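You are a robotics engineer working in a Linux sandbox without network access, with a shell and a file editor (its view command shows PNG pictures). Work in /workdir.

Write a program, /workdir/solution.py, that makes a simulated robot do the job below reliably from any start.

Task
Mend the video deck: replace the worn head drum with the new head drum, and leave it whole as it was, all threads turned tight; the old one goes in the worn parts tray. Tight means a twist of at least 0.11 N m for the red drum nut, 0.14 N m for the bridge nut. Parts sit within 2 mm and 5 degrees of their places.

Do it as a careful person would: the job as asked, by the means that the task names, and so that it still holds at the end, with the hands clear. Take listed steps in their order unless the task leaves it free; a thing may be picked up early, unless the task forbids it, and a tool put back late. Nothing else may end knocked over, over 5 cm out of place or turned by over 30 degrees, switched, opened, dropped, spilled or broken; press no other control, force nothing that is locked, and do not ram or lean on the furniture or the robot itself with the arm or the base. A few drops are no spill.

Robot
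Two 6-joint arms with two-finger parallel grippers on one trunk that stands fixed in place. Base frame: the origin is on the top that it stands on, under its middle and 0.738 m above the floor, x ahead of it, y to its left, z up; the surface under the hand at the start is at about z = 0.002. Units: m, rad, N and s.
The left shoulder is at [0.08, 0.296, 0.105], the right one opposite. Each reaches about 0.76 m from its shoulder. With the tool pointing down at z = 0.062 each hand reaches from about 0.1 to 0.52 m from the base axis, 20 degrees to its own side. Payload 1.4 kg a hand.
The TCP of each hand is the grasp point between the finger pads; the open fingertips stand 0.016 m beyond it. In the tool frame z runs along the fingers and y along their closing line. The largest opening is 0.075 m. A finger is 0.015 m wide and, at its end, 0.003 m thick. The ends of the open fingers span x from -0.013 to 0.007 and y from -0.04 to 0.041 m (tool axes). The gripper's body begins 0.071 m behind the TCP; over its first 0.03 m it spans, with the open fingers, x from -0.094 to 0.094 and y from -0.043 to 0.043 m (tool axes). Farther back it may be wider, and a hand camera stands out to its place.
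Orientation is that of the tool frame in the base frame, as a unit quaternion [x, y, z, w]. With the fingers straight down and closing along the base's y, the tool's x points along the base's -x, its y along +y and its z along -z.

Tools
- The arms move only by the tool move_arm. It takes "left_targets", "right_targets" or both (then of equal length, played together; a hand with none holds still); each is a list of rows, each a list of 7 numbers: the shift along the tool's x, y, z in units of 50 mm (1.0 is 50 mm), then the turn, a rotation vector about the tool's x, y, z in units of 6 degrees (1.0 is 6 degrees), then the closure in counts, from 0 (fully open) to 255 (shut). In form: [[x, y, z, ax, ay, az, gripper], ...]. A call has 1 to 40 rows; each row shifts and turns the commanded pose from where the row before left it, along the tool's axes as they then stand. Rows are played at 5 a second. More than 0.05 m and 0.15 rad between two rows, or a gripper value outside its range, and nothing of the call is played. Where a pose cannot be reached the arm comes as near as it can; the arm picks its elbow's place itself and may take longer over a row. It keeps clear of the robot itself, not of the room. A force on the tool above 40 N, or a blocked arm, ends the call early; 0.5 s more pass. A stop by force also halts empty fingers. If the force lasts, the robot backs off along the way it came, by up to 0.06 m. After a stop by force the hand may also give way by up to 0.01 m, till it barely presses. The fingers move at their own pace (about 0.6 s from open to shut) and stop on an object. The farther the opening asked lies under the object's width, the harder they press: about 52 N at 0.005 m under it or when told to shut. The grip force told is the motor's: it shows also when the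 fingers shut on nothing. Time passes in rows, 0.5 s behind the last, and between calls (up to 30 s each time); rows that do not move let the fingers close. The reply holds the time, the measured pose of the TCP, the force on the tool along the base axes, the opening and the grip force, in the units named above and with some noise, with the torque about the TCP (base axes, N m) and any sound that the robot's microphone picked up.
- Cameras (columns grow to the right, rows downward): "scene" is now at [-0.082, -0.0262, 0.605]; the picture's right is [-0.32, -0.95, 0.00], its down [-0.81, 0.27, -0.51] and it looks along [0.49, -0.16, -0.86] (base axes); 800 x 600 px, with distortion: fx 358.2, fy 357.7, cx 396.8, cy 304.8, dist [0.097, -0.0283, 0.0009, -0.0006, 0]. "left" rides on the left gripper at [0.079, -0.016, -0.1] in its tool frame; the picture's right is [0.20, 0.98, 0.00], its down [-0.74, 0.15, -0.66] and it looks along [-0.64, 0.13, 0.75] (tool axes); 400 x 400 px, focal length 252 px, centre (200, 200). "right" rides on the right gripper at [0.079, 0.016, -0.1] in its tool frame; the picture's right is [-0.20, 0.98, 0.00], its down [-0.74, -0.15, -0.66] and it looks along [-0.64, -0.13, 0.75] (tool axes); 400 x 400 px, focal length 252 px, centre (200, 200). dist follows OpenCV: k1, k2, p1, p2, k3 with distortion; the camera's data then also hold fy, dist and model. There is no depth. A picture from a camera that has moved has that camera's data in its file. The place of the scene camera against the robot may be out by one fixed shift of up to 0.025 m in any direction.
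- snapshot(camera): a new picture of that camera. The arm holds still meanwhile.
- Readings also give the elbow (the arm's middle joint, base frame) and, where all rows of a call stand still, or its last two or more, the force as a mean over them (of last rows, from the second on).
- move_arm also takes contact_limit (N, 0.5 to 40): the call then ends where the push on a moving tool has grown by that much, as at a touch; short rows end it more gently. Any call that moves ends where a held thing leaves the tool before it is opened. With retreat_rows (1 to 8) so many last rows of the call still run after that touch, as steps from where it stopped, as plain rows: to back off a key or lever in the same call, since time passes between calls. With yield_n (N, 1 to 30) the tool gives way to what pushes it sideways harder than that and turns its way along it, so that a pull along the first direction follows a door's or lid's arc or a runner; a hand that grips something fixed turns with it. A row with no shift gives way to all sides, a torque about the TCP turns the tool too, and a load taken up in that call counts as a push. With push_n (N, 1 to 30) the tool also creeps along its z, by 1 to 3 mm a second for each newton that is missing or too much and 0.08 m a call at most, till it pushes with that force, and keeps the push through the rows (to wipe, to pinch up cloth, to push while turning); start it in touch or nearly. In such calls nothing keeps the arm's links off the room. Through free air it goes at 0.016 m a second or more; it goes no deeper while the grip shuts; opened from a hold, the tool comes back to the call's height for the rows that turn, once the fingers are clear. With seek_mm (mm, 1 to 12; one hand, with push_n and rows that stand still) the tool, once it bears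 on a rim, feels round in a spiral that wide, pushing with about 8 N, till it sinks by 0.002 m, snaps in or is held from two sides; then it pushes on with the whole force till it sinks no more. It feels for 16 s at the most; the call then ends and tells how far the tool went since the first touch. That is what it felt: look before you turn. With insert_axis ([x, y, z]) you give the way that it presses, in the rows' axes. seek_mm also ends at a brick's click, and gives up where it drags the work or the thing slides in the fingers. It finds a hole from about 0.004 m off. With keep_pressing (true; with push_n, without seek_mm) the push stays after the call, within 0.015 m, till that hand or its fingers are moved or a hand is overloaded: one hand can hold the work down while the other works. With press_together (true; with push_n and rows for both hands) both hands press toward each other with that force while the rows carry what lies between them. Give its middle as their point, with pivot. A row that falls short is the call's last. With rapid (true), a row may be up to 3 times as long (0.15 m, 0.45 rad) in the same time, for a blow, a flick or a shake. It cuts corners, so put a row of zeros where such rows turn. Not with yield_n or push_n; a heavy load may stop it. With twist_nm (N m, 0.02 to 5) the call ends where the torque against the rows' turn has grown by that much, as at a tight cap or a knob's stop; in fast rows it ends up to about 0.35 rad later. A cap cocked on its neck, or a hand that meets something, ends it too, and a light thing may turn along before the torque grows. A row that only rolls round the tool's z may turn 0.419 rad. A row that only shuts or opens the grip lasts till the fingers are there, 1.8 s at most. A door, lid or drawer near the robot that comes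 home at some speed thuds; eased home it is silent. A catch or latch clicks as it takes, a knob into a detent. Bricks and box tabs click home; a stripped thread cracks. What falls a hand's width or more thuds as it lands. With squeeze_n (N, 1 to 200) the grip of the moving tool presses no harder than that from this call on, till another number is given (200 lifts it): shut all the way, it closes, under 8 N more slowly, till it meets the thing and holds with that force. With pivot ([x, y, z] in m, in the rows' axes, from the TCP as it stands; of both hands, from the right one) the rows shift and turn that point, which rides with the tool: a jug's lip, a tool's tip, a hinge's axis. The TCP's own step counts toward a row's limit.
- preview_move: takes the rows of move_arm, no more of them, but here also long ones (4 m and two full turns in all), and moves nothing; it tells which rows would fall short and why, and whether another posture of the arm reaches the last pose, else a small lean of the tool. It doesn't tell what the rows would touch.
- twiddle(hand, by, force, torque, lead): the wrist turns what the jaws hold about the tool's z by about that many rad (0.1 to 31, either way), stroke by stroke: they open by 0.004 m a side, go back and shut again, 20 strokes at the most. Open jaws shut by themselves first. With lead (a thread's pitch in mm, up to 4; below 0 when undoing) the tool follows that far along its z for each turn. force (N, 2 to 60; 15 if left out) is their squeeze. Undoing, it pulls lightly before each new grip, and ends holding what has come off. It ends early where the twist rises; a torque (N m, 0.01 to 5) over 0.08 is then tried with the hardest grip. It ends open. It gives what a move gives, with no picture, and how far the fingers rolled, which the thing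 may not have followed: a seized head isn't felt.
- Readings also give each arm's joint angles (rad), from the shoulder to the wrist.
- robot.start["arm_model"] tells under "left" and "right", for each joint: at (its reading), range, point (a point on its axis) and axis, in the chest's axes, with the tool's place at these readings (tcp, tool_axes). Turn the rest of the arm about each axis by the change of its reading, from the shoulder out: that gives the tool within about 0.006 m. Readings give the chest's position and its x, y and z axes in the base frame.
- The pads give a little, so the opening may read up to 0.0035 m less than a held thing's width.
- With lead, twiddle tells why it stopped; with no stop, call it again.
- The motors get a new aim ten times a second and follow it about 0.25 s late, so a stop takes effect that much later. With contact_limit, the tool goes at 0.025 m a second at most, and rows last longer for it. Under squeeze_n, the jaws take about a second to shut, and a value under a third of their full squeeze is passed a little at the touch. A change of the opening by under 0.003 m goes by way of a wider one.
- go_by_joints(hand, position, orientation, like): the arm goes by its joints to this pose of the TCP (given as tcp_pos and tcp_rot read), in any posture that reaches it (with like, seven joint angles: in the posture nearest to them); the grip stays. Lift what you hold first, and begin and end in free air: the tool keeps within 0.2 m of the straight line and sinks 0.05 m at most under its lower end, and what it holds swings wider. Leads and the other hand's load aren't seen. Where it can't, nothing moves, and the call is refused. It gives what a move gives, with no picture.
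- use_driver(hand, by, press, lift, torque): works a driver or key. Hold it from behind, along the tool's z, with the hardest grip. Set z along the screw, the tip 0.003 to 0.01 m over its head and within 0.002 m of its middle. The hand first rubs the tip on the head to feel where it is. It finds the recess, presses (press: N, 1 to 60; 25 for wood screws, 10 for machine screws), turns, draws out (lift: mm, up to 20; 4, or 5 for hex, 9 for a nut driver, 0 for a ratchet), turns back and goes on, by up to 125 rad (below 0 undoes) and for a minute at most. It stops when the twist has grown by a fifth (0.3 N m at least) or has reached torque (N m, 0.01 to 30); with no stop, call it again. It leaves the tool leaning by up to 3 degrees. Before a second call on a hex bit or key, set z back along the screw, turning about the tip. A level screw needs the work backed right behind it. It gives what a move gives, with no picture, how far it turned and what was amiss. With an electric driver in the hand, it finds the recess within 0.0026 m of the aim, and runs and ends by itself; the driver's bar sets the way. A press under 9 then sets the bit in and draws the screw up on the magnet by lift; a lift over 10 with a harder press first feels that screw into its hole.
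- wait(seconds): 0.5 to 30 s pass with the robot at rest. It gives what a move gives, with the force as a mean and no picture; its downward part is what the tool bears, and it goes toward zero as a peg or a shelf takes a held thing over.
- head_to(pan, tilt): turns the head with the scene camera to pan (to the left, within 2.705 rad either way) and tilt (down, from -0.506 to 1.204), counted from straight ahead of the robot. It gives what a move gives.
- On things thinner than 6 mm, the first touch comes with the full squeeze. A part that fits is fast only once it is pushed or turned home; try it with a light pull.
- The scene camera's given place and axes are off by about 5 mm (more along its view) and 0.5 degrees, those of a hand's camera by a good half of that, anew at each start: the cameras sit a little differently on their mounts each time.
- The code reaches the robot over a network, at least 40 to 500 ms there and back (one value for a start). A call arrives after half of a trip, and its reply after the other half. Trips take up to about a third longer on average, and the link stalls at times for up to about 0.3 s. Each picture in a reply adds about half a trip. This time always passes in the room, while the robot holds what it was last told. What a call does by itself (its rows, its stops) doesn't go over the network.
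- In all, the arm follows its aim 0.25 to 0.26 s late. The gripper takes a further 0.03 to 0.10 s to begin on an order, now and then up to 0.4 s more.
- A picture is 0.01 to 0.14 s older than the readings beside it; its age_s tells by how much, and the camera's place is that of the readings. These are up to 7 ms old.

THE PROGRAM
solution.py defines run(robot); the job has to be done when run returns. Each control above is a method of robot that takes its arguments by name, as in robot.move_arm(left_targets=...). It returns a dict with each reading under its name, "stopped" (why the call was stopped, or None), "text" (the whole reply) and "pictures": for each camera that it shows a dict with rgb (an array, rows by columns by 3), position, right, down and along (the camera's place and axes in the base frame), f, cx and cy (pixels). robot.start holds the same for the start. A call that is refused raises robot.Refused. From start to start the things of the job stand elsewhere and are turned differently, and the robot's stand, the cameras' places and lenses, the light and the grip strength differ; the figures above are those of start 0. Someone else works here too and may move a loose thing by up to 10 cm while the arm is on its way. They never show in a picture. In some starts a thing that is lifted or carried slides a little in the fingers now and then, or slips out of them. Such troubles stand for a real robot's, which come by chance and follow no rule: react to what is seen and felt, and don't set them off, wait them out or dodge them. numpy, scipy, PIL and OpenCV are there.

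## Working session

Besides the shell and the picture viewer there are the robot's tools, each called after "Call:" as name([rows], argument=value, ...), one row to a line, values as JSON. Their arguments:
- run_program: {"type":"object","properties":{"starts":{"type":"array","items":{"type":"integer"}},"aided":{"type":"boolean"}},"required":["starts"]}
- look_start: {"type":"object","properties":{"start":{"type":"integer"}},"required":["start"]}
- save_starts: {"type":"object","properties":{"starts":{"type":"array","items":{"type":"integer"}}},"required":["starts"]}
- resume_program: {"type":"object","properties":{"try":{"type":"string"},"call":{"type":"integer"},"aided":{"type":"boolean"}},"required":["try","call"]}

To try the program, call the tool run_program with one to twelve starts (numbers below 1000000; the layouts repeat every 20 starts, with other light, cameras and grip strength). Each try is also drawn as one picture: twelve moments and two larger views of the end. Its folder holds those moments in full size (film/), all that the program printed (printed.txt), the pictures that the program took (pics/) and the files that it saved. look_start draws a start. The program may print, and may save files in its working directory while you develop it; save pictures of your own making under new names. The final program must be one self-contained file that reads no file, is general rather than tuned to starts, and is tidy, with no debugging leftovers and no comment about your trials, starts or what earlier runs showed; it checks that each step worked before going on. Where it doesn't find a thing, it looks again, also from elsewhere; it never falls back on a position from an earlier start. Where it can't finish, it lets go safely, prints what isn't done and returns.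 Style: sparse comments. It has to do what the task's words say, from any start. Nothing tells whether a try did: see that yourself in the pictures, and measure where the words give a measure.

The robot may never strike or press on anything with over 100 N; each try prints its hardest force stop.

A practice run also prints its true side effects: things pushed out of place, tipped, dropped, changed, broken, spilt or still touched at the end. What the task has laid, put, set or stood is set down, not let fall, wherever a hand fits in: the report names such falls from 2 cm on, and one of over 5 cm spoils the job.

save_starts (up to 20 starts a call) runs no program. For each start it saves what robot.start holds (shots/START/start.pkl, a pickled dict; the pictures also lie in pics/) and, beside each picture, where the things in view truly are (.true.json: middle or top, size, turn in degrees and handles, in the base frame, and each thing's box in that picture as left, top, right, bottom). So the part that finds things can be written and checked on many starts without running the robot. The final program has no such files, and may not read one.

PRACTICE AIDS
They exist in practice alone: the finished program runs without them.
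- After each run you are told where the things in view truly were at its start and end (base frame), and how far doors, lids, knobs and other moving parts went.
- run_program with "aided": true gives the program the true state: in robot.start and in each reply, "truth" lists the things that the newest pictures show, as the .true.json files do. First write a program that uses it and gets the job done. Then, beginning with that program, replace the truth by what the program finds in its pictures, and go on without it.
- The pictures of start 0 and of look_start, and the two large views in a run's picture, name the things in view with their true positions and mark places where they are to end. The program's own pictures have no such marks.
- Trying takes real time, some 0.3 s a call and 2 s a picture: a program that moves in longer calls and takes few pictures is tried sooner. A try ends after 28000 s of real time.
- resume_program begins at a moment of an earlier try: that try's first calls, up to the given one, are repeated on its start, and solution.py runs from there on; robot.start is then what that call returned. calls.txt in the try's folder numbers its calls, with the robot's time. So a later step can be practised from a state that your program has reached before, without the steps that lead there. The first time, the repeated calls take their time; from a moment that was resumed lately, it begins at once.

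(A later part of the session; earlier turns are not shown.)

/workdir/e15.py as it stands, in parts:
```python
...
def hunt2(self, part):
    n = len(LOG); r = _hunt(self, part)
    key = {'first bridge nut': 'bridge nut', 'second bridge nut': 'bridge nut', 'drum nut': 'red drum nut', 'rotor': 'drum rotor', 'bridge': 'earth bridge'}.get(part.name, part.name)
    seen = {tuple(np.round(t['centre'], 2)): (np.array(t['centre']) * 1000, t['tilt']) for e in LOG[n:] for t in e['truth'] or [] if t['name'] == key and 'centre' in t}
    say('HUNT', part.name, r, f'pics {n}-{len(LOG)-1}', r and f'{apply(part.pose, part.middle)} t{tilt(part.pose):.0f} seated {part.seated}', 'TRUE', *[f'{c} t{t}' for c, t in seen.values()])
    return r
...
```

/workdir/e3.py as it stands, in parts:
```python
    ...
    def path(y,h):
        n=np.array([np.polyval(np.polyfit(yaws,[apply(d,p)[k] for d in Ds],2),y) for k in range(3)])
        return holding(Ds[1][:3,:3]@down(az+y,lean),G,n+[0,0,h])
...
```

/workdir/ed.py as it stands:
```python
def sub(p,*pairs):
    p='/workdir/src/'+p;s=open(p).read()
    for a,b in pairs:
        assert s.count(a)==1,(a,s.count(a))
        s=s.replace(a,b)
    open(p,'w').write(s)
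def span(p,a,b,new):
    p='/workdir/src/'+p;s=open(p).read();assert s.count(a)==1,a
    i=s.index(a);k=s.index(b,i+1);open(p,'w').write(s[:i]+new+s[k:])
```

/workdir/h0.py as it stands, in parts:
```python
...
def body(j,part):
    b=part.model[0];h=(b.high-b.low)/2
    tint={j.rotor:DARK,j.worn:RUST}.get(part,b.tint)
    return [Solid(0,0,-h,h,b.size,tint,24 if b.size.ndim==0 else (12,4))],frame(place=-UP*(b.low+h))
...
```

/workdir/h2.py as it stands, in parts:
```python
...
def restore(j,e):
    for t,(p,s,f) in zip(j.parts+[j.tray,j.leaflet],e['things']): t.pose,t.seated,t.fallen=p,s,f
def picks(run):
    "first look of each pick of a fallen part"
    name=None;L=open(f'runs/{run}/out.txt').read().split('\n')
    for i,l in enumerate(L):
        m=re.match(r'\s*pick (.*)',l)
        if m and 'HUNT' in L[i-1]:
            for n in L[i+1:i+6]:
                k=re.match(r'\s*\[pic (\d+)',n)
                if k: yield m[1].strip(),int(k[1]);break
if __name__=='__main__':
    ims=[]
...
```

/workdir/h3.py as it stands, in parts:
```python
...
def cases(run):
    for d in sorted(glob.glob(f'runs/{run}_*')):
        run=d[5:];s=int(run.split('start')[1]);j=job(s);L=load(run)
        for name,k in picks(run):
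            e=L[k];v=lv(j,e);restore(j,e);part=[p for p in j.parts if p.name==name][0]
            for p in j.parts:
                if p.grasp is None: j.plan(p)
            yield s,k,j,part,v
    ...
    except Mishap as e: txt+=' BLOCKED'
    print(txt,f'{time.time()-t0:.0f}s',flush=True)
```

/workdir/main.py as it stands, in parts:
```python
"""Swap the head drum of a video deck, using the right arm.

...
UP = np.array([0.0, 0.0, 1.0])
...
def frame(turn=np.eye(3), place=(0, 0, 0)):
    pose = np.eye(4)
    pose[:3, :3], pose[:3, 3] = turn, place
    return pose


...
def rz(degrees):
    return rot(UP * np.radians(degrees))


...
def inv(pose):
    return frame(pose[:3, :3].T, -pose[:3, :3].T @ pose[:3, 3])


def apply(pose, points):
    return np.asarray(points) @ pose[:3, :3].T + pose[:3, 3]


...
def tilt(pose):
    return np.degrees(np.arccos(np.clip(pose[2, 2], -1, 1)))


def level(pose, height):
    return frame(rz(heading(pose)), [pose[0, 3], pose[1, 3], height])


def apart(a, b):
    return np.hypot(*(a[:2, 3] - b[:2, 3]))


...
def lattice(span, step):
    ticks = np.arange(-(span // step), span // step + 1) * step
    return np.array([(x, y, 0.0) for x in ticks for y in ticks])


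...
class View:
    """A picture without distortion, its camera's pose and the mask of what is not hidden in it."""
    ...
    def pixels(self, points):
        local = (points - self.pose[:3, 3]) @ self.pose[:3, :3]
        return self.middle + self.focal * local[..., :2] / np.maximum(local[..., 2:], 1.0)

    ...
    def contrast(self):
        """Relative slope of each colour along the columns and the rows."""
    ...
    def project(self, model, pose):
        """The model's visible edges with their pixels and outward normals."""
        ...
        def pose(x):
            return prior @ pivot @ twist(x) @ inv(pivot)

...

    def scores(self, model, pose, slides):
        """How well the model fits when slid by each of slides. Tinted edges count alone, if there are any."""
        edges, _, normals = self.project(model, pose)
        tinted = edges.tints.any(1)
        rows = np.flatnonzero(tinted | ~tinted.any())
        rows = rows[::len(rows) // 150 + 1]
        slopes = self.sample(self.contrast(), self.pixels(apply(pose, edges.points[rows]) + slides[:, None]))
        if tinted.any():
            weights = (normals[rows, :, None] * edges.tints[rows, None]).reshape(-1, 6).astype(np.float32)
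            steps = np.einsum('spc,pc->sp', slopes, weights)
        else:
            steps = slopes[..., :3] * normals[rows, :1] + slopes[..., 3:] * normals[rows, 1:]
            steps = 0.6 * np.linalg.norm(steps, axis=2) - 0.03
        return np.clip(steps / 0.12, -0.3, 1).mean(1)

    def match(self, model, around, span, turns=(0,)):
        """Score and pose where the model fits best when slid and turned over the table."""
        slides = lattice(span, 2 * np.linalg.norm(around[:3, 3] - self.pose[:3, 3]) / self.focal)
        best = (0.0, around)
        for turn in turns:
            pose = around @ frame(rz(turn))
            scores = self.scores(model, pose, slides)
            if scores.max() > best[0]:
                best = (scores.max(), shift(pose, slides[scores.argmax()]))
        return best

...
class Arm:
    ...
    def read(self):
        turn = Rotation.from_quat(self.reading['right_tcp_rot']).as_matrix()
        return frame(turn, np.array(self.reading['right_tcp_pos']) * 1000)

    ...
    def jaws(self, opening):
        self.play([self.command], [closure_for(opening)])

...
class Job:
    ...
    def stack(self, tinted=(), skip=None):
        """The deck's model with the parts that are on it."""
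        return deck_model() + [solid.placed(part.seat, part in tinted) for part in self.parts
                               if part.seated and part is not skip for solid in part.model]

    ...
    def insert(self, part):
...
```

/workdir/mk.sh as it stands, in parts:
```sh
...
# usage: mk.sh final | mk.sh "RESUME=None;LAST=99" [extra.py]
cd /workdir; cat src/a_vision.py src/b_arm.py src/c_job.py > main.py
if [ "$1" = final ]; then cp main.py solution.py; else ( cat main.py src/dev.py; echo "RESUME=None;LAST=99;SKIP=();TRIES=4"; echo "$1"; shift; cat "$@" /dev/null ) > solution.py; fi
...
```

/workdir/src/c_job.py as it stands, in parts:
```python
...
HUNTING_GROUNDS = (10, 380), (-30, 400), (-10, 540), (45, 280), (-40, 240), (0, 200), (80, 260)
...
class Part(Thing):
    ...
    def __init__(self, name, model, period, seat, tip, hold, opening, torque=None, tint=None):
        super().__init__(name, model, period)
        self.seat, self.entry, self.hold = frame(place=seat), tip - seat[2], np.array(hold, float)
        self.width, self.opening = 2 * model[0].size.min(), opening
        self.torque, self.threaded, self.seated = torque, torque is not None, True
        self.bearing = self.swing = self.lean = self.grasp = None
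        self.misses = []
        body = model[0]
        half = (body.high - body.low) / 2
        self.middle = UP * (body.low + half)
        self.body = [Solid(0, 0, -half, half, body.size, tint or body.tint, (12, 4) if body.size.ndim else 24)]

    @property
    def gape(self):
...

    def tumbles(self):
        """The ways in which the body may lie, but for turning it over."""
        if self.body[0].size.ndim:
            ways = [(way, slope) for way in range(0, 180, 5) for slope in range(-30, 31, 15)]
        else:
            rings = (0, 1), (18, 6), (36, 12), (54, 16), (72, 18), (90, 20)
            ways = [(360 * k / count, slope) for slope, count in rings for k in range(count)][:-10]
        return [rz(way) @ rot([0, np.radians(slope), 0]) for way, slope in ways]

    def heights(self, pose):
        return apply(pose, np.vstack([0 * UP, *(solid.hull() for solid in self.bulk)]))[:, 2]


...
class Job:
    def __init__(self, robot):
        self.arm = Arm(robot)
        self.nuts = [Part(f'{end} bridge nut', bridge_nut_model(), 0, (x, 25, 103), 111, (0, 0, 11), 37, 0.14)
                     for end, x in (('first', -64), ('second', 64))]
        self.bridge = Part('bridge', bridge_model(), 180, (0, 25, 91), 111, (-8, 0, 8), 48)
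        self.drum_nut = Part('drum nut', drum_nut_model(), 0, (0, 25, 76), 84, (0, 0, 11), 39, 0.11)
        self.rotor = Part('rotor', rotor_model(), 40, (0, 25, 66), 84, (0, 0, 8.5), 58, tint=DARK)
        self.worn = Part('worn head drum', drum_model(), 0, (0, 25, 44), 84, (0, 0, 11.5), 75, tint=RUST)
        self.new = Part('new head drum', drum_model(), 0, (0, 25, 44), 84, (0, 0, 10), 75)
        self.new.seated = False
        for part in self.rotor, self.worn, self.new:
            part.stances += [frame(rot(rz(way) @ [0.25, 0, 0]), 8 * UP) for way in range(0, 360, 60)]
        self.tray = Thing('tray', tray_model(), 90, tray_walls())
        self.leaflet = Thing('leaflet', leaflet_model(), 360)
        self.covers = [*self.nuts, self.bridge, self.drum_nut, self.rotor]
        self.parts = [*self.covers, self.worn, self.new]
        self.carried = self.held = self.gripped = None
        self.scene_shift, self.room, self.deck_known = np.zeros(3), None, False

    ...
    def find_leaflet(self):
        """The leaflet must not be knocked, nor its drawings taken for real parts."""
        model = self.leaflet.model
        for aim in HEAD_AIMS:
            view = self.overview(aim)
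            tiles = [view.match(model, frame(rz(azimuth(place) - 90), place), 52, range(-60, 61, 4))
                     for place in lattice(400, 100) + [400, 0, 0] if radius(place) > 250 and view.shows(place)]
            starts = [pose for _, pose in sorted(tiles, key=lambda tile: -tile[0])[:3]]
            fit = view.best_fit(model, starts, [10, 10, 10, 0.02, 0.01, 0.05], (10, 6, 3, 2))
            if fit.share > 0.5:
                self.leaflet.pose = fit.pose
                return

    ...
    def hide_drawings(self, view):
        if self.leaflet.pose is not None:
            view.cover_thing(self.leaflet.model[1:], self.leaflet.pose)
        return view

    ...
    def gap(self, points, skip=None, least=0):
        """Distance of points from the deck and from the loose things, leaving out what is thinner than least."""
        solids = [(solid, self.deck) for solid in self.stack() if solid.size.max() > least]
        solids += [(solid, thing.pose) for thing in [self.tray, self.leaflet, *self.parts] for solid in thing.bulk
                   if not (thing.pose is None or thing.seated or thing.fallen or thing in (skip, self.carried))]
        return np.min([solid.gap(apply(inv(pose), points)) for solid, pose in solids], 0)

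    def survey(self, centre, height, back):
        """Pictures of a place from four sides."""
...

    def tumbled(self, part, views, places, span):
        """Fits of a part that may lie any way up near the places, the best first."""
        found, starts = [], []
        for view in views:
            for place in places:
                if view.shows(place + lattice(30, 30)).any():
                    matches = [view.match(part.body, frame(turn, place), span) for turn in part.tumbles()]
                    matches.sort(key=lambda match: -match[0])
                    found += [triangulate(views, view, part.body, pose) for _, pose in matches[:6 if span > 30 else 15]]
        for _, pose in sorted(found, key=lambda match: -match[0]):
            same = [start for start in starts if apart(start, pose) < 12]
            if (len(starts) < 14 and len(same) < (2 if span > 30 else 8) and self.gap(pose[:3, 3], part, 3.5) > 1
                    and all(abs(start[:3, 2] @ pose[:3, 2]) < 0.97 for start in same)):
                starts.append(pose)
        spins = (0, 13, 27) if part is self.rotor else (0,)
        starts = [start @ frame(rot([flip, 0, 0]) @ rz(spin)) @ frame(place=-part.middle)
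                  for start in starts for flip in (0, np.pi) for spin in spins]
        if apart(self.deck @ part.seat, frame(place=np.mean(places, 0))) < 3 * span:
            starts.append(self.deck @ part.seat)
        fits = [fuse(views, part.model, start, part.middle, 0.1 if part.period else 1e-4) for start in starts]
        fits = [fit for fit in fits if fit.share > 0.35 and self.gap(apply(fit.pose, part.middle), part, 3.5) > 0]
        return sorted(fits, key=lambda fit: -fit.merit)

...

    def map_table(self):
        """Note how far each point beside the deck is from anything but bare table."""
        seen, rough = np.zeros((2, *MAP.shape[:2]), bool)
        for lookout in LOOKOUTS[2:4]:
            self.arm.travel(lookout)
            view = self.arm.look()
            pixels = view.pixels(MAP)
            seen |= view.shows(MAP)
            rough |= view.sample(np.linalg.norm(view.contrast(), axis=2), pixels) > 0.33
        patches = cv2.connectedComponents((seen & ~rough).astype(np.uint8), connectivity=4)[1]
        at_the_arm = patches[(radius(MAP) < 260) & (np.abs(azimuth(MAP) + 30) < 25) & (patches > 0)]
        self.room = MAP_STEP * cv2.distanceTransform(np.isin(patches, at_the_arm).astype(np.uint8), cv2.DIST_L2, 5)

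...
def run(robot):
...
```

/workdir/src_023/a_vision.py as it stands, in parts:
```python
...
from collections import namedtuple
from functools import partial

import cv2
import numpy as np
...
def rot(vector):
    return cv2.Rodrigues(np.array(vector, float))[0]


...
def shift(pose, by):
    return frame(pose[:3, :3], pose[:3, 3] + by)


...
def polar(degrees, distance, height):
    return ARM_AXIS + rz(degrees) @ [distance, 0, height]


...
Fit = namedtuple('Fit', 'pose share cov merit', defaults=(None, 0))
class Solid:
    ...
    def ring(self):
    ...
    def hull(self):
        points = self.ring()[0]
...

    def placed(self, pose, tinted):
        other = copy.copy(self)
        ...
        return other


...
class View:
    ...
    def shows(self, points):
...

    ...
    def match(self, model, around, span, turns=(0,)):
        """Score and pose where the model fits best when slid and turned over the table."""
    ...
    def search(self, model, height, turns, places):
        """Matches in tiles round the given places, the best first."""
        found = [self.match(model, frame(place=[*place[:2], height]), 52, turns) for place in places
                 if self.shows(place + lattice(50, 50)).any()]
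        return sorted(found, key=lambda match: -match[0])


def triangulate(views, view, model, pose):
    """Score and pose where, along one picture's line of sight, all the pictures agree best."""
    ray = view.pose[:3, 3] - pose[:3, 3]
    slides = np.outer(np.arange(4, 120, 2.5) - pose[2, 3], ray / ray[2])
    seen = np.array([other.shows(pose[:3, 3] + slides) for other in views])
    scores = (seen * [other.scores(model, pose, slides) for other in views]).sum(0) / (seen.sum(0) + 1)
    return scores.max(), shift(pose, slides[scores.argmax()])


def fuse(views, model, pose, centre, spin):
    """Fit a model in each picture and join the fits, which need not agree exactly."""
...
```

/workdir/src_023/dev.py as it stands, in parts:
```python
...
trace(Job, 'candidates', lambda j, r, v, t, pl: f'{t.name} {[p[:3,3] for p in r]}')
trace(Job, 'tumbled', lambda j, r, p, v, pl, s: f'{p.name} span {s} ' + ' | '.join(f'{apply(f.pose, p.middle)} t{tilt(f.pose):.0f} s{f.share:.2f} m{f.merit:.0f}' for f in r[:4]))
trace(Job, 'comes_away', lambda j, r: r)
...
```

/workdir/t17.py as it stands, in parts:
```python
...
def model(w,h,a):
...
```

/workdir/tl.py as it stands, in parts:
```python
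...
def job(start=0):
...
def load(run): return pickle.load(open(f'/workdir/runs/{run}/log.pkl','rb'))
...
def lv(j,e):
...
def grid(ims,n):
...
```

View /workdir/v/a.png

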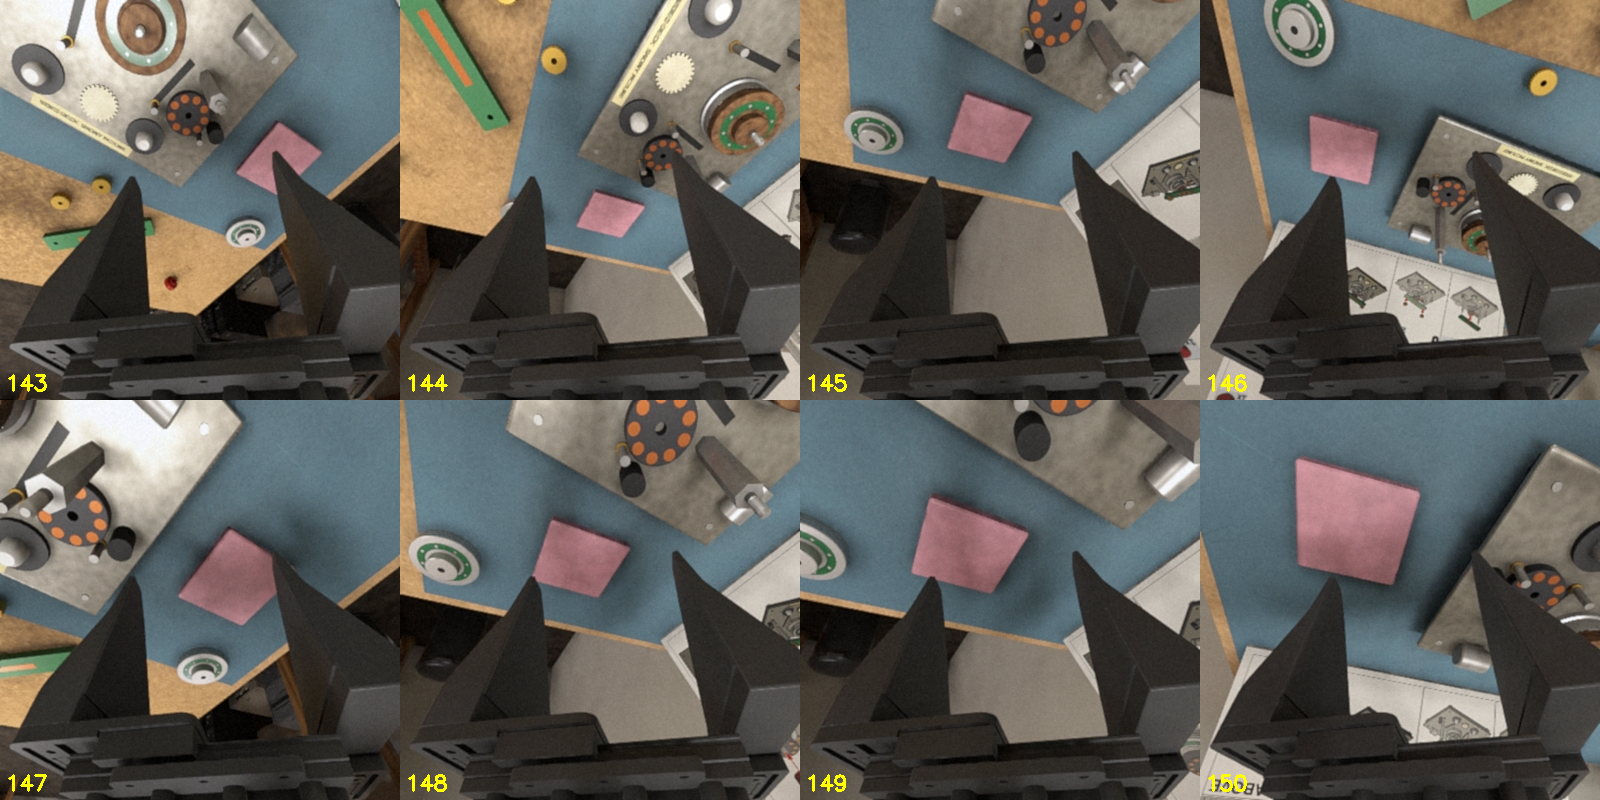

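```bash
cd /workdir && export OMP_NUM_THREADS=1 && cat > h4.py <<'EOF'
from h2 import *
KEY={'first bridge nut': 'bridge nut', 'second bridge nut': 'bridge nut', 'drum nut': 'red drum nut', 'rotor': 'drum rotor', 'bridge': 'earth bridge'}
def surveys(run):
    "first survey after each drop"
    for d in sorted(glob.glob(f'runs/{run}_*')):
        r=d[5:];s=int(r.split('start')[1]);j=job(s);L=load(r);T=open(d+'/out.txt').read()
        for m in re.finditer(r'DROP (.*?) row',T):
            rest=T[m.end():];rest=rest[:rest.find('tumbled')]
            if 'DROP' in rest: continue
            ks=[int(k) for k in re.findall(r'\[pic (\d+)',rest)][-4:]
            if len(ks)<4: continue
            V=[lv(j,L[k]) for k in ks];restore(j,L[ks[-1]]);V=[j.hide_drawings(v) for v in V];part=[p for p in j.parts if p.name==m[1]][0]
            tr=[t for e in L[ks[0]:ks[-1]+1] for t in e['truth'] or [] if 'centre' in t]
            dk=[t for e in L for t in e['truth'] or [] if t['name']=='video deck' and 'centre' in t][0]
            C=level(j.deck,0)@inv(frame(rz(dk['yaw']),np.array(dk['centre'])*[1000,1000,0]))
            cs={tuple(apply(C,np.array(t['centre'])*1000).round()):t['tilt'] for t in tr if t['name']==KEY.get(part.name,part.name)}
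            # other fallen things count as obstacles
            for p in j.parts:
                if p is not part and p.fallen:
                    o=[apply(C,np.array(t['centre'])*1000) for t in tr if t['name']==KEY.get(p.name,p.name) and t['centre'][2]<.1]
                    if o and p.name not in ('first bridge nut','second bridge nut') or o and part not in j.nuts: p.pose=frame(place=o[0]-5*UP);p.fallen=False
            yield s,ks,j,part,V,cs
if __name__=='__main__':
  for n,(s,ks,j,part,V,cs) in enumerate(surveys(sys.argv[1])):
    if n%2!=int(sys.argv[2]): continue
    t0=time.time();ground=part.pose[:3,3]*[1,1,0];places=list(ground+lattice(100,100)+22*UP);places+=[p+65*UP for p in places if apart(frame(place=p),j.deck)<170]
    F=j.tumbled(part,V,places,52);D=[min([np.linalg.norm(apply(f.pose,part.middle)-c) for c in cs]+[999]) for f in F]
    good=[i for i,d in enumerate(D) if d<12];bad=[i for i,d in enumerate(D) if d>=20]
    print('OK ' if good and good[0]==0 else 'BAD',s,ks[0],part.name[-8:],[f'{np.linalg.norm((c-ground)[:2]):.0f}away z{c[2]:.0f} t{t}' for c,t in cs.items()],'true',good and f't{tilt(F[good[0]].pose):.0f} s{F[good[0]].share:.2f} m{F[good[0]].merit:.0f}','false',bad and f's{F[bad[0]].share:.2f} m{F[bad[0]].merit:.0f}',f'{time.time()-t0:.0f}s',flush=True)
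EOF
(python3 h4.py 023 0 > v/h0.txt 2>&1 & python3 h4.py 023 1 > v/h1.txt 2>&1; wait); sort v/h0.txt v/h1.txt
```

```text
Still running in the background as job /tmp/bash_jobs.1000/415dc98aa933 (pid 7803).
```

```bash
cd /workdir; ls /tmp/bash_jobs.1000/415dc98aa933; pgrep -af h4.py; sort v/h0.txt v/h1.txt
```

```text
pid
rc
stderr
stdout
waiter
BAD 41 44 bridge ['34away z45 t105'] true t170 s0.49 m22 false s0.49 m18 62s
BAD 41 90 ead drum [] true [] false s0.92 m303 16s
BAD 42 104 ead drum ['90away z50 t27'] true [] false s0.39 m12 16s
BAD 42 61 drum nut ['189away z12 t90'] true [] false s0.39 m3 19s
BAD 43 121 ead drum ['75away z49 t15'] true [] false s0.47 m21 16s
BAD 43 168 ead drum ['76away z57 t90'] true [] false s0.36 m13 29s
BAD 43 70 rotor ['77away z84 t48'] true t141 s0.40 m10 false s0.39 m3 22s
BAD 44 143 rotor ['53away z31 t0'] true [] false s0.36 m19 19s
BAD 45 105 rotor ['1757away z-733 t0'] true [] false s0.46 m18 19s
BAD 47 95 ead drum ['56away z14 t167'] true t126 s0.51 m13 false s0.41 m8 17s
BAD 48 177 ead drum ['44away z58 t76'] true [] false s0.38 m5 26s
BAD 50 39 drum nut ['224away z12 t90'] true [] false s0.62 m59 17s
BAD 51 119 rotor ['64away z42 t147'] true [] false s0.57 m31 21s
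BAD 53 53 ead drum ['37away z46 t18'] true [] false s0.45 m15 18s
BAD 56 63 ead drum ['56away z53 t35'] true [] false s0.36 m7 26s
OK  41 18 idge nut ['71away z7 t0', '146away z110 t0'] true t9 s0.93 m88 false s0.51 m19 16s
OK  41 25 idge nut ['187away z7 t0', '13away z37 t90'] true t97 s0.70 m63 false s0.36 m3 19s
OK  41 63 drum nut ['27away z7 t180'] true t177 s0.87 m143 false s0.51 m26 18s
OK  41 70 rotor ['51away z35 t10'] true t10 s0.94 m275 false s0.41 m17 24s
OK  41 99 ead drum ['32away z32 t47'] true t47 s0.56 m83 false s0.42 m11 25s
OK  42 127 ead drum ['56away z32 t44'] true t43 s0.92 m246 false s0.38 m12 27s
OK  42 18 idge nut ['55away z9 t0', '184away z110 t0'] true t3 s0.97 m112 false s0.36 m8 16s
OK  42 25 idge nut ['77away z9 t0', '10away z33 t4'] true t8 s0.92 m102 false s0.46 m9 19s
OK  42 44 bridge ['66away z40 t17'] true t17 s0.96 m270 false s0.57 m65 64s
OK  42 80 rotor ['69away z47 t90'] true t92 s0.53 m40 false s0.37 m23 22s
OK  43 18 idge nut ['10away z7 t0', '193away z110 t0'] true t14 s0.88 m95 false s0.52 m17 16s
OK  43 25 idge nut ['53away z7 t0', '73away z38 t102'] true t2 s0.92 m82 false s0.36 m20 17s
OK  43 32 bridge ['67away z51 t19'] true t16 s0.84 m163 false s0.56 m35 57s
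OK  43 51 drum nut ['120away z38 t90'] true t87 s0.57 m33 false s0.52 m25 20s
OK  44 101 drum nut ['5away z33 t180'] true t177 s0.83 m137 false s0.38 m23 20s
OK  44 167 ead drum ['16away z11 t0'] true t0 s0.92 m343 false [] 9s
OK  44 18 idge nut ['86away z110 t0', '104away z110 t0'] true t1 s0.97 m91 false s0.42 m29 19s
OK  44 186 ead drum ['16away z27 t31'] true t73 s0.44 m15 false s0.41 m6 22s
OK  44 35 idge nut ['142away z9 t0', '38away z37 t90'] true t144 s0.49 m20 false s0.44 m12 19s
OK  44 84 bridge ['27away z8 t0'] true t0 s0.97 m301 false s0.66 m77 41s
OK  45 160 ead drum ['66away z34 t63'] true t62 s0.73 m155 false s0.40 m7 13s
OK  45 178 ead drum ['35away z30 t41'] true t41 s0.76 m183 false [] 23s
OK  45 18 idge nut ['41away z9 t0', '168away z110 t0'] true t9 s0.98 m119 false s0.45 m13 14s
OK  45 37 idge nut ['100away z9 t0', '13away z33 t0'] true t1 s0.97 m119 false s0.48 m17 17s
OK  45 64 bridge ['76away z50 t4'] true t4 s0.86 m230 false s0.61 m51 63s
OK  45 82 drum nut ['84away z33 t180'] true t174 s0.86 m109 false s0.56 m35 17s
OK  47 128 ead drum ['62away z41 t163'] true t163 s0.83 m107 false s0.53 m25 27s
OK  47 24 idge nut ['114away z9 t0', '30away z36 t46'] true t46 s0.89 m90 false s0.38 m0 16s
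OK  47 51 bridge ['28away z32 t3'] true t3 s0.95 m255 false s0.62 m52 66s
OK  47 78 rotor ['33away z43 t142'] true t143 s0.96 m154 false s0.39 m20 22s
OK  48 138 drum nut ['159away z7 t180'] true t177 s0.86 m101 false s0.44 m30 17s
OK  48 153 rotor ['66away z5 t0'] true t1 s0.93 m272 false s0.57 m34 19s
OK  48 170 ead drum ['25away z16 t10'] true t10 s0.93 m339 false s0.41 m16 14s
OK  48 18 idge nut ['38away z33 t180', '106away z110 t0'] true t174 s0.79 m106 false s0.59 m30 23s
OK  48 45 idge nut ['151away z33 t180', '14away z33 t180'] true t176 s0.88 m149 false s0.38 m10 16s
OK  48 87 bridge ['37away z46 t127'] true t162 s0.61 m52 false s0.59 m47 59s
OK  50 18 idge nut ['26away z33 t0', '91away z110 t0'] true t7 s0.96 m111 false s0.38 m15 23s
OK  50 25 idge nut ['120away z33 t0', '89away z7 t180'] true t168 s0.65 m67 false s0.49 m20 17s
OK  50 32 bridge ['41away z22 t165'] true t165 s1.00 m160 false s0.62 m55 60s
OK  50 46 rotor ['6away z42 t145'] true t146 s0.92 m145 false s0.51 m38 27s
OK  50 53 ead drum ['75away z55 t42'] true t131 s0.56 m30 false s0.40 m16 20s
OK  50 62 ead drum ['30away z27 t29'] true t28 s0.94 m329 false s0.35 m0 23s
OK  51 100 drum nut ['19away z33 t0'] true t30 s0.82 m85 false s0.42 m15 18s
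OK  51 158 ead drum ['71away z55 t0'] true t0 s0.92 m284 false s0.35 m4 18s
OK  51 18 idge nut ['73away z9 t0', '161away z110 t0'] true t12 s0.99 m120 false s0.37 m13 15s
OK  51 25 idge nut ['91away z9 t0', '45away z33 t180'] true t178 s0.86 m141 false s0.42 m6 16s
OK  51 63 bridge ['36away z8 t180'] true t1 s0.74 m162 false s0.67 m53 49s
OK  53 18 idge nut ['54away z33 t0', '112away z110 t0'] true t2 s0.99 m118 false s0.41 m31 20s
OK  53 25 idge nut ['116away z33 t0', '16away z7 t0'] true t9 s0.97 m115 false s0.45 m12 16s
OK  53 32 bridge ['27away z19 t11'] true t10 s0.95 m257 false s0.71 m77 62s
OK  53 39 drum nut ['56away z34 t4'] true t4 s0.98 m110 false [] 19s
OK  53 46 rotor ['8away z13 t24'] true t23 s0.87 m249 false s0.67 m65 21s
OK  53 62 ead drum ['78away z13 t0'] true t0 s0.96 m370 false s0.38 m32 22s
OK  55 111 rotor ['66away z7 t180'] true t178 s1.00 m169 false s0.38 m22 22s
OK  55 141 ead drum ['54away z18 t157'] true t157 s0.96 m93 false [] 14s
OK  55 187 ead drum ['57away z49 t134'] true t148 s0.38 m10 false [] 26s
OK  55 19 idge nut ['18away z9 t0', '158away z110 t0'] true t130 s0.63 m68 false s0.41 m23 17s
OK  55 38 idge nut ['12away z9 t0', '63away z9 t180'] true t176 s0.85 m131 false s0.50 m22 16s
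OK  55 65 bridge ['37away z9 t24'] true t23 s0.98 m292 false s0.52 m39 42s
OK  55 84 drum nut ['33away z38 t90'] true t86 s0.58 m38 false s0.54 m26 20s
OK  56 18 idge nut ['56away z33 t0', '166away z110 t0'] true t6 s0.97 m104 false s0.60 m24 16s
OK  56 25 idge nut ['53away z33 t0', '20away z9 t0'] true t10 s0.98 m117 false s0.48 m27 19s
OK  56 32 bridge ['28away z17 t9'] true t8 s0.94 m276 false s0.58 m44 49s
OK  56 39 drum nut ['73away z38 t90'] true t91 s0.90 m119 false s0.39 m9 19s
OK  56 46 rotor ['26away z22 t52'] true t51 s0.79 m168 false s0.35 m28 21s
OK  56 53 ead drum ['50away z42 t35'] true t45 s0.67 m131 false s0.42 m13 20s
```

```bash
cd /workdir && export OMP_NUM_THREADS=1 && cat > h5.py <<'EOF'
from h4 import *
want={(41,44),(42,104),(43,121),(43,168),(43,70),(47,95),(48,177),(51,119),(53,53),(56,63),(44,186),(55,187),(50,53),(48,87),(44,143),(44,35),(42,80),(43,51),(55,84),(55,19),(51,63),(41,99),(42,61),(50,39),(41,90)}
C=[c for c in surveys('023') if (c[0],c[1][0]) in want]
for c in C: c[2].arm.call=None
import copy
out=[]
for s,ks,j,part,V,cs in surveys('023'):
    out.append((s,ks,j.arm.gauge.state.copy(),[(t.pose,t.seated,t.fallen) for t in j.parts+[j.tray,j.leaflet]],part.name,V,cs))
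pickle.dump(out,open('sv23.pkl','wb'))
rows=[]
for s,ks,st,th,name,V,cs in out:
    if (s,ks[0]) in [(41,44),(42,104),(43,121),(43,168),(43,70),(47,95),(48,177),(51,119),(53,53),(56,63),(44,186),(55,187),(50,53),(48,87)]:
        c=np.array(list(cs)[0])
        for v in V:
            p=v.pixels(c);M=np.array([[1.5,0,110-1.5*p[0]],[0,1.5,110-1.5*p[1]]]);im=cv2.warpAffine(v.image[...,::-1].astype(np.uint8),M,(220,220),flags=cv2.INTER_CUBIC)
            cv2.putText(im,f'{s} {ks[0]}',(5,215),0,.5,(0,255,255),1);rows.append(im)
cv2.imwrite('v/a.png',grid(rows,8))
EOF
sed -i '2,5d' h5.py; python3 h5.py
```

```text
(no output)
```

View /workdir/v/a.png

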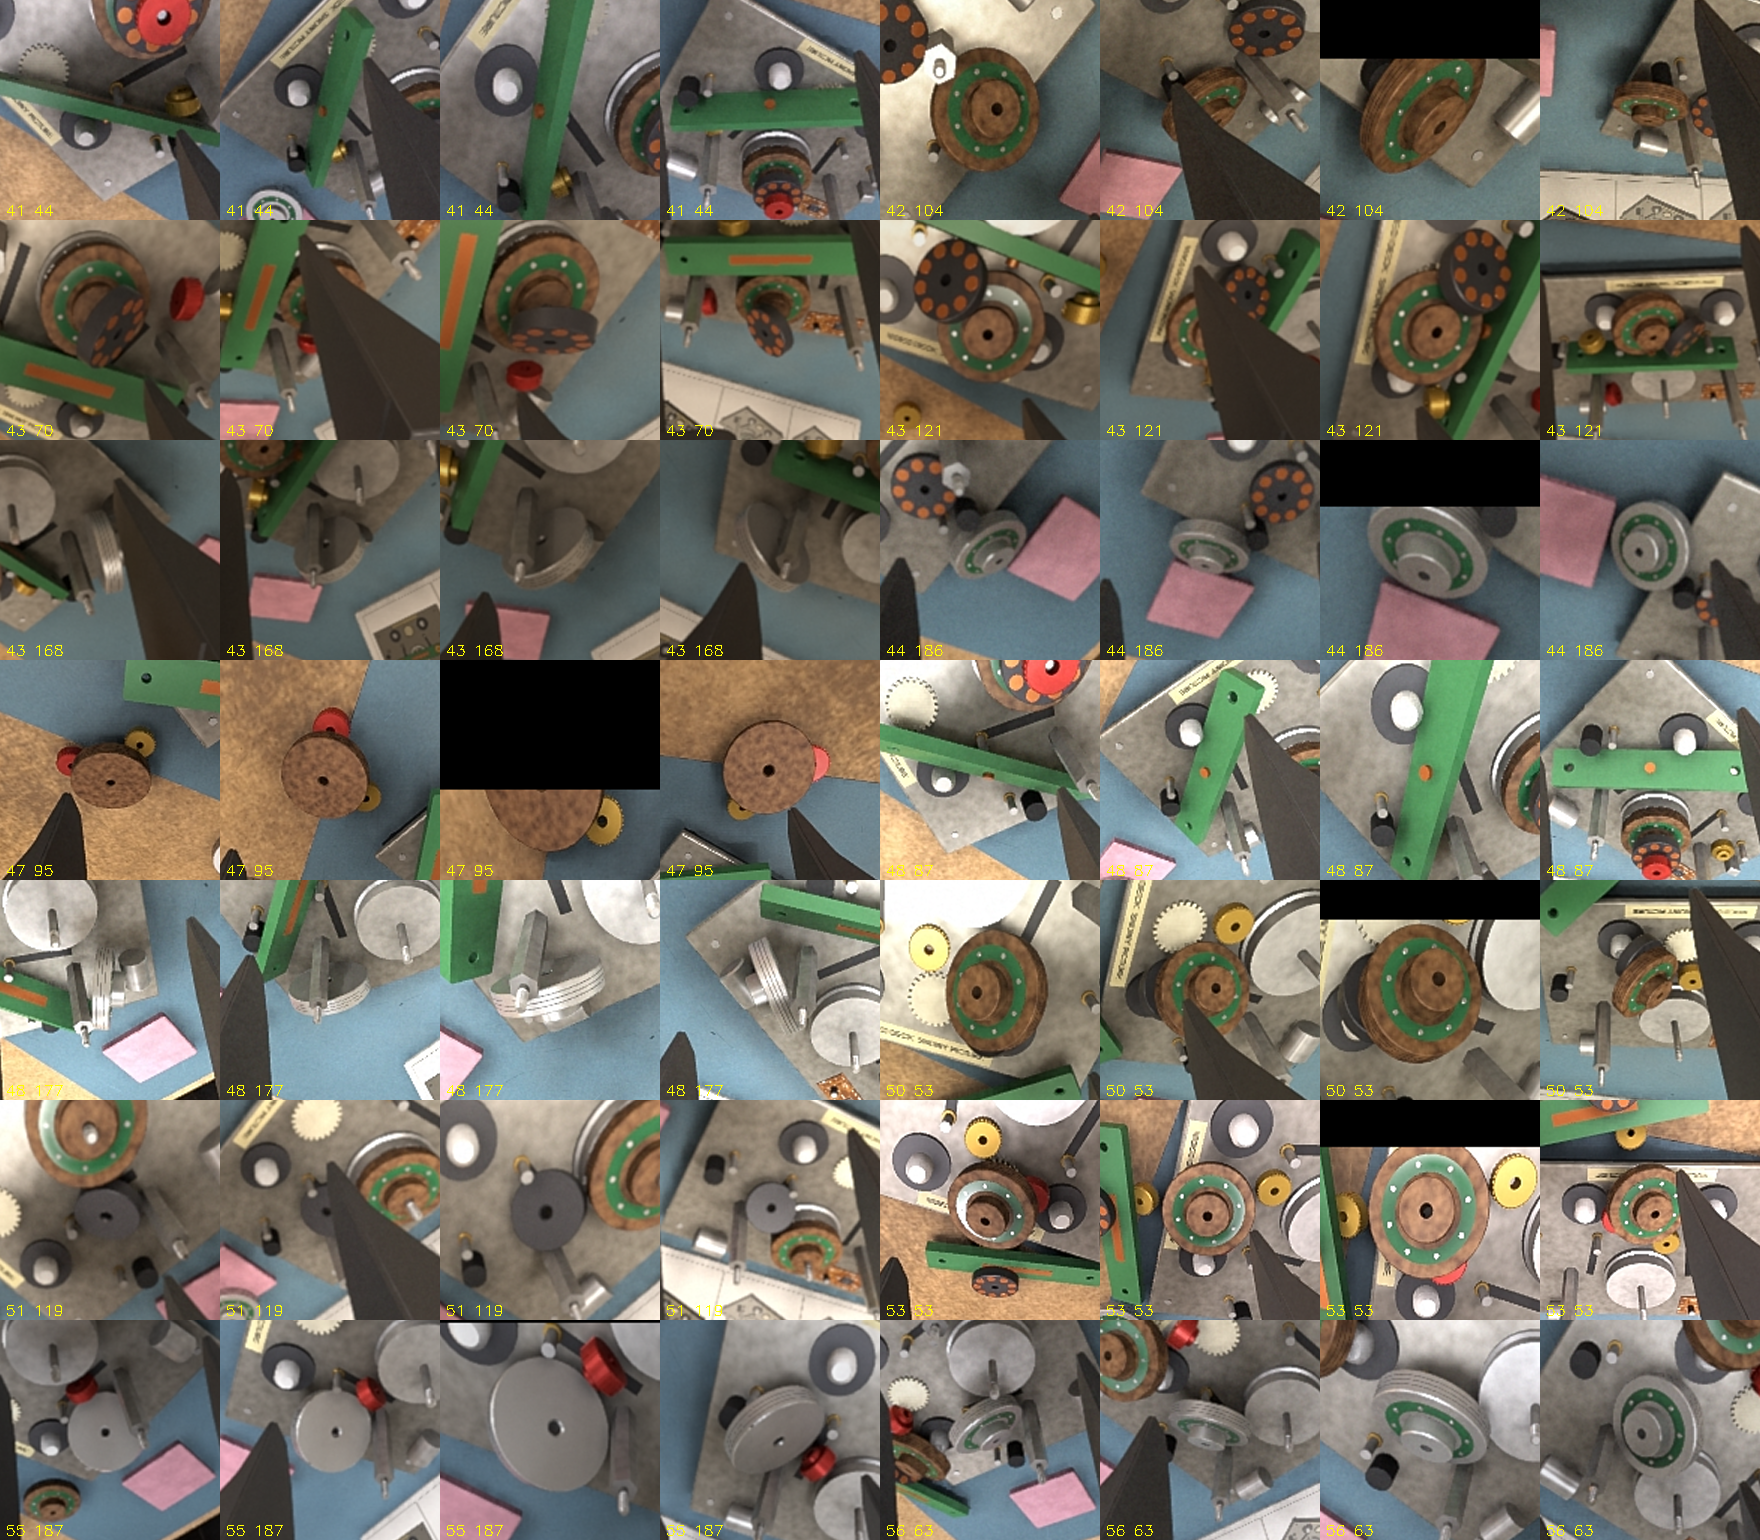

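```bash
cd /workdir && export OMP_NUM_THREADS=1 && cat > p32.py <<'EOF'
from ed import *
span('c_job.py','    def tumbles(self):','    def heights(','''    def tumbles(self):
        """The ways in which the body may lie on the table, but for turning it over."""
        if self.body[0].size.ndim:
            ways = [(way, slope) for way in range(0, 180, 5) for slope in range(-30, 31, 15)]
        else:
            rings = (0, 1), (18, 6), (36, 12), (54, 16), (72, 18), (90, 20)
            ways = [(360 * k / count, slope) for slope, count in rings for k in range(count)][:-10]
        turns = [rz(way) @ rot([0, np.radians(slope), 0]) for way, slope in ways]
        return [frame(turn, UP * (self.body[0].hull() @ turn[2]).max()) for turn in turns]

''')
span('c_job.py','    def tumbled(self','    def map_table(','''    def tumbled(self, part, views, tiles, wide):
        """Fits of a part that may lie any way up, the best first. A tile holds its body's poses at one place."""
        found, starts = [], []
        for view, tile, shape in product(views, tiles, part.shapes):
            if view.shows(tile[0][:3, 3] + lattice(30, 30)).any():
                matches = sorted((view.match(shape, pose, 52 if wide else 16) for pose in tile), key=by_score)
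                found += [triangulate(views, view, shape, pose) for _, pose in matches[:6 if wide else 15]]
        for _, pose in sorted(found, key=by_score):
            same = [start for start in starts if apart(start, pose) < 12]
            if (len(starts) < 20 and len(same) < (2 if wide else 8) and self.gap(pose[:3, 3], part, 3.5) > -3
                    and all(abs(start[:3, 2] @ pose[:3, 2]) < 0.97 for start in same)):
                starts.append(pose)
        spins = (0, 13, 27) if part is self.rotor else (0,)
        starts = [start @ frame(rot([flip, 0, 0]) @ rz(spin)) @ frame(place=-part.middle)
                  for start in starts for flip in (0, np.pi) for spin in spins]
        if wide:
            starts.append(self.deck @ part.seat)
        return self.best_of(part, views, starts)

    def best_of(self, part, views, starts):
        fits = [fuse(views, part.model, start, part.middle, 0.1 if part.period else 1e-4) for start in starts]
        fits = [fit for fit in fits if fit.share > 0.35 and self.gap(apply(fit.pose, part.middle), part, 3.5) > 0]
        return sorted(fits, key=lambda fit: -fit.merit)

    def tiles(self, part, ground):
        places = list(ground + lattice(100, 100) + 3 * UP)
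        on_deck = [place for place in places if (np.abs(apply(inv(self.deck), place)[:2]) < (170, 140)).all()]
        places += [place + UP * height for place in on_deck for height in (28, 75)]
        return [[shift(pose, place) for pose in part.tumbles()] for place in places]

    def hunt(self, part):
        """Search for a part that has fallen: round where it was lost, then all over the table."""
        self.arm.jaws(75)
        grounds = [polar(bearing, distance, 0) for bearing, distance in HUNTING_GROUNDS]
        if part.pose is not None:
            lost = part.pose[:3, 3] * [1, 1, 0]
            grounds = [lost, *sorted(grounds, key=lambda ground: np.linalg.norm(ground - lost))]
        for ground in grounds:
            tried = []
            for guess in self.tumbled(part, self.survey(ground, 165, 70), self.tiles(part, ground), True):
                middle = apply(guess.pose, part.middle)
                if len(tried) == 2 or any(np.linalg.norm(middle - other) < 20 for other in tried):
                    continue
                tried.append(middle)
                views = self.survey(middle, part.heights(guess.pose).max() + 45, 25)
                tile = [frame(pose[:3, :3], middle) for pose in part.tumbles()]
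                fits = self.best_of(part, views, [guess.pose]) + self.tumbled(part, views, [tile], False)
                fit = max(fits, key=lambda fit: fit.merit, default=Fit(None, 0))
                if fit.share > 0.55:
                    part.pose, part.anchor = fit.pose, None
                    astray = inv(self.deck @ part.seat) @ part.pose
                    part.seated = np.hypot(*astray[:2, 3]) < 4 and abs(astray[2, 3]) < 9 and tilt(astray) < 20
                    part.fallen = not part.seated
                    return True
        return False

''')
sub('c_job.py',("(12, 4) if body.size.ndim else 24)]\n","(12, 4) if body.size.ndim else 24)]\n        self.shapes = [self.body]\n"),
("        self.new.seated = False\n","""        self.new.seated = False
        for drum in self.worn, self.new:
            drum.shapes.append([ring.placed(frame(place=-drum.middle), True) for ring in drum.model[2:4]])
"""),("sorted(tiles, key=lambda tile: -tile[0])","sorted(tiles, key=by_score)"))
sub('a_vision.py',("from functools import partial\n","from functools import partial\nfrom itertools import product\n"),
("return sorted(found, key=lambda match: -match[0])","return sorted(found, key=by_score)"),
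("def triangulate(","def by_score(match):\n    return -match[0]\n\n\ndef triangulate("))
sub('dev.py',("lambda j, r, p, v, pl, s: f'{p.name} span {s} '","lambda j, r, p, v, pl, s: f'{p.name} wide {s} '"))
EOF
python3 p32.py; ./mk.sh "TRIES=3"; cat > h6.py <<'EOF'
from h2 import *
ALL=pickle.load(open('sv23.pkl','rb'))
HARD=[(41,44),(42,104),(43,121),(43,168),(43,70),(47,95),(48,177),(51,119),(53,53),(56,63),(44,186),(55,187),(50,53),(44,143),(44,35),(42,80),(43,51),(55,84),(55,19),(41,99)]
def get(s,k):
    _,ks,st,th,name,V,cs=[c for c in ALL if (c[0],c[1][0])==(s,k)][0]
    j=job(s);j.arm.gauge.state=st;restore(j,{'things':th});return j,[p for p in j.parts if p.name==name][0],V,cs
if __name__=='__main__':
  for s,k in HARD[1:][int(sys.argv[1])::2]:
    j,part,V,cs=get(s,k);t0=time.time();ground=part.pose[:3,3]*[1,1,0]
    F=j.tumbled(part,V,j.tiles(part,ground),True);D=[min([np.linalg.norm(apply(f.pose,part.middle)-c) for c in cs]+[999]) for f in F]
    good=[i for i,d in enumerate(D) if d<12];bad=[i for i,d in enumerate(D) if d>=20]
    print('OK ' if good and good[0]==0 else 'BAD',s,k,part.name[-8:],[f'{np.linalg.norm((c-ground)[:2]):.0f}away z{c[2]:.0f} t{t}' for c,t in cs.items()],'true',good and f't{tilt(F[good[0]].pose):.0f} s{F[good[0]].share:.2f} m{F[good[0]].merit:.0f}','false',bad and f's{F[bad[0]].share:.2f} m{F[bad[0]].merit:.0f}',f'{time.time()-t0:.0f}s',flush=True)
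EOF
(timeout 560 python3 h6.py 0 > v/h0.txt 2>&1 & timeout 560 python3 h6.py 1 > v/h1.txt 2>&1; wait); sort v/h0.txt v/h1.txt
```

```text
BAD 43 168 ead drum ['76away z57 t90'] true [] false s0.38 m12 118s
BAD 43 70 rotor ['77away z84 t48'] true t106 s0.43 m10 false s0.40 m11 36s
BAD 48 177 ead drum ['44away z58 t76'] true [] false s0.36 m1 117s
BAD 51 119 rotor ['64away z42 t147'] true [] false s0.56 m31 39s
BAD 56 63 ead drum ['56away z53 t35'] true t164 s0.36 m2 false s0.41 m9 114s
OK  42 104 ead drum ['90away z50 t27'] true t161 s0.61 m36 false s0.41 m6 86s
OK  43 121 ead drum ['75away z49 t15'] true t15 s0.86 m234 false s0.36 m8 83s
OK  44 186 ead drum ['16away z27 t31'] true t29 s0.92 m320 false s0.44 m6 93s
OK  44 35 idge nut ['142away z9 t0', '38away z37 t90'] true t86 s0.60 m43 false s0.44 m16 29s
OK  47 95 ead drum ['56away z14 t167'] true t161 s0.66 m35 false s0.37 m23 72s
OK  50 53 ead drum ['75away z55 t42'] true t42 s0.95 m339 false s0.44 m34 93s
OK  53 53 ead drum ['37away z46 t18'] true t18 s0.90 m293 false s0.39 m9 81s
OK  55 187 ead drum ['57away z49 t134'] true t135 s0.86 m114 false [] 116s
```

```bash
cd /workdir && export OMP_NUM_THREADS=1 && cat > h7.py <<'EOF'
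from h6 import *
import cProfile,pstats
j,part,V,cs=get(56,63);ground=part.pose[:3,3]*[1,1,0];T=j.tiles(part,ground);print(len(T))
cProfile.run('F=j.tumbled(part,V,T,True)','v/prof')
pstats.Stats('v/prof').sort_stats('cumtime').print_stats(16)
EOF
python3 h7.py | cut -c1-130 | grep -v '^$'
```

```text
25
Wed Dec 23 23:49:33 2026    v/prof
         8536320 function calls in 126.816 seconds
   Ordered by: cumulative time
   List reduced from 186 to 16 due to restriction <16>
   ncalls  tottime  percall  cumtime  percall filename:lineno(function)
        1    0.000    0.000  126.817  126.817 {built-in method builtins.exec}
        1    0.001    0.001  126.816  126.816 <string>:1(<module>)
        1    0.017    0.017  126.816  126.816 /workdir/main.py:1108(tumbled)
      307    0.016    0.000  120.758    0.393 {built-in method builtins.sorted}
    11648    0.055    0.000  120.739    0.010 /workdir/main.py:1113(<genexpr>)
    11466    0.628    0.000  120.684    0.011 /workdir/main.py:459(match)
    15834   24.884    0.002  112.725    0.007 /workdir/main.py:444(scores)
    95812   37.514    0.000   37.514    0.000 /workdir/main.py:348(pixels)
    21342   23.170    0.001   28.381    0.001 /workdir/main.py:352(sample)
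    11666    4.338    0.000    9.220    0.001 /workdir/main.py:117(lattice)
    16774    0.289    0.000    8.938    0.001 /workdir/main.py:379(project)
   280439    7.651    0.000    7.651    0.000 {method 'reduce' of 'numpy.ufunc' objects}
    16774    0.364    0.000    7.321    0.000 /workdir/main.py:240(outline)
     7917    5.491    0.001    5.491    0.001 {built-in method numpy._core._multiarray_umath.c_einsum}
```

```bash
cd /workdir && export OMP_NUM_THREADS=1 && cat > p33.py <<'EOF'
from ed import *
span('a_vision.py','    def scores(self','    def match(','''    def scores(self, model, pose, slides):
        """How well the model fits when slid by each of slides. Tinted edges count alone, if there are any."""
        edges, _, normals = self.project(model, pose)
        tinted = edges.tints.any(1)
        rows = np.flatnonzero(tinted | ~tinted.any())
        rows = rows[::len(rows) // 150 + 1]
        points = np.float32(apply(inv(self.pose) @ pose, edges.points[rows]).T)
        x, y, z = points[..., None] + np.float32(slides @ self.pose[:3, :3]).T.copy()[:, None]
        scale, middle = np.float32(self.focal) / np.maximum(z, 1), np.float32(self.middle)
        slopes = cv2.remap(self.contrast(), x * scale + middle[0], y * scale + middle[1], cv2.INTER_NEAREST)
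        colours = edges.tints[rows, :, None] if tinted.any() else 0.6 * np.eye(3)[None]
        steps = slopes @ np.float32(normals[rows, :, None, None] * colours[:, None]).reshape(len(rows), 6, -1)
        steps = steps[..., 0] if tinted.any() else np.sqrt(np.square(steps) @ np.ones(3, np.float32)) - 0.03
        return np.clip(steps / 0.12, -0.3, 1).mean(0)

''')
sub('a_vision.py',("    return np.array([(x, y, 0.0) for x in ticks for y in ticks])","    return np.stack(np.meshgrid(ticks, ticks, [0.0], indexing='ij'), -1).reshape(-1, 3)"))
EOF
cp main.py v/main_old.py; python3 p33.py; ./mk.sh "TRIES=3"; cat > h8.py <<'EOF'
from h6 import *
sys.path.insert(0,'v');import main_old as O
j,part,V,cs=get(56,63);c=np.array(list(cs)[0]);v=V[0]
for shape in part.shapes+[j.stack(tinted=[j.bridge])]:
    S=lattice(52,2.);P=frame(rot([.3,0,0]),c)
    for f in O.View.scores,View.scores:
        t0=time.time()
        for _ in range(20): a=f(v,shape,P,S)
        print((time.time()-t0)*50,a.max(),a.argmax(),a.mean())
print((O.lattice(100,50)==lattice(100,50)).all())
EOF
python3 h8.py
```

```text
9.644484519958496 0.7968467863528919 1771 0.3866046542698939
1.162123680114746 0.7968468 1771 0.38659358
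17.21128225326538 0.24346356 1509 0.016450774
1.6783833503723145 0.24346352 1509 0.016451327
33.18530321121216 0.21380763 1573 0.055462413
7.566237449645996 0.21380764 1573 0.055462413
True
```

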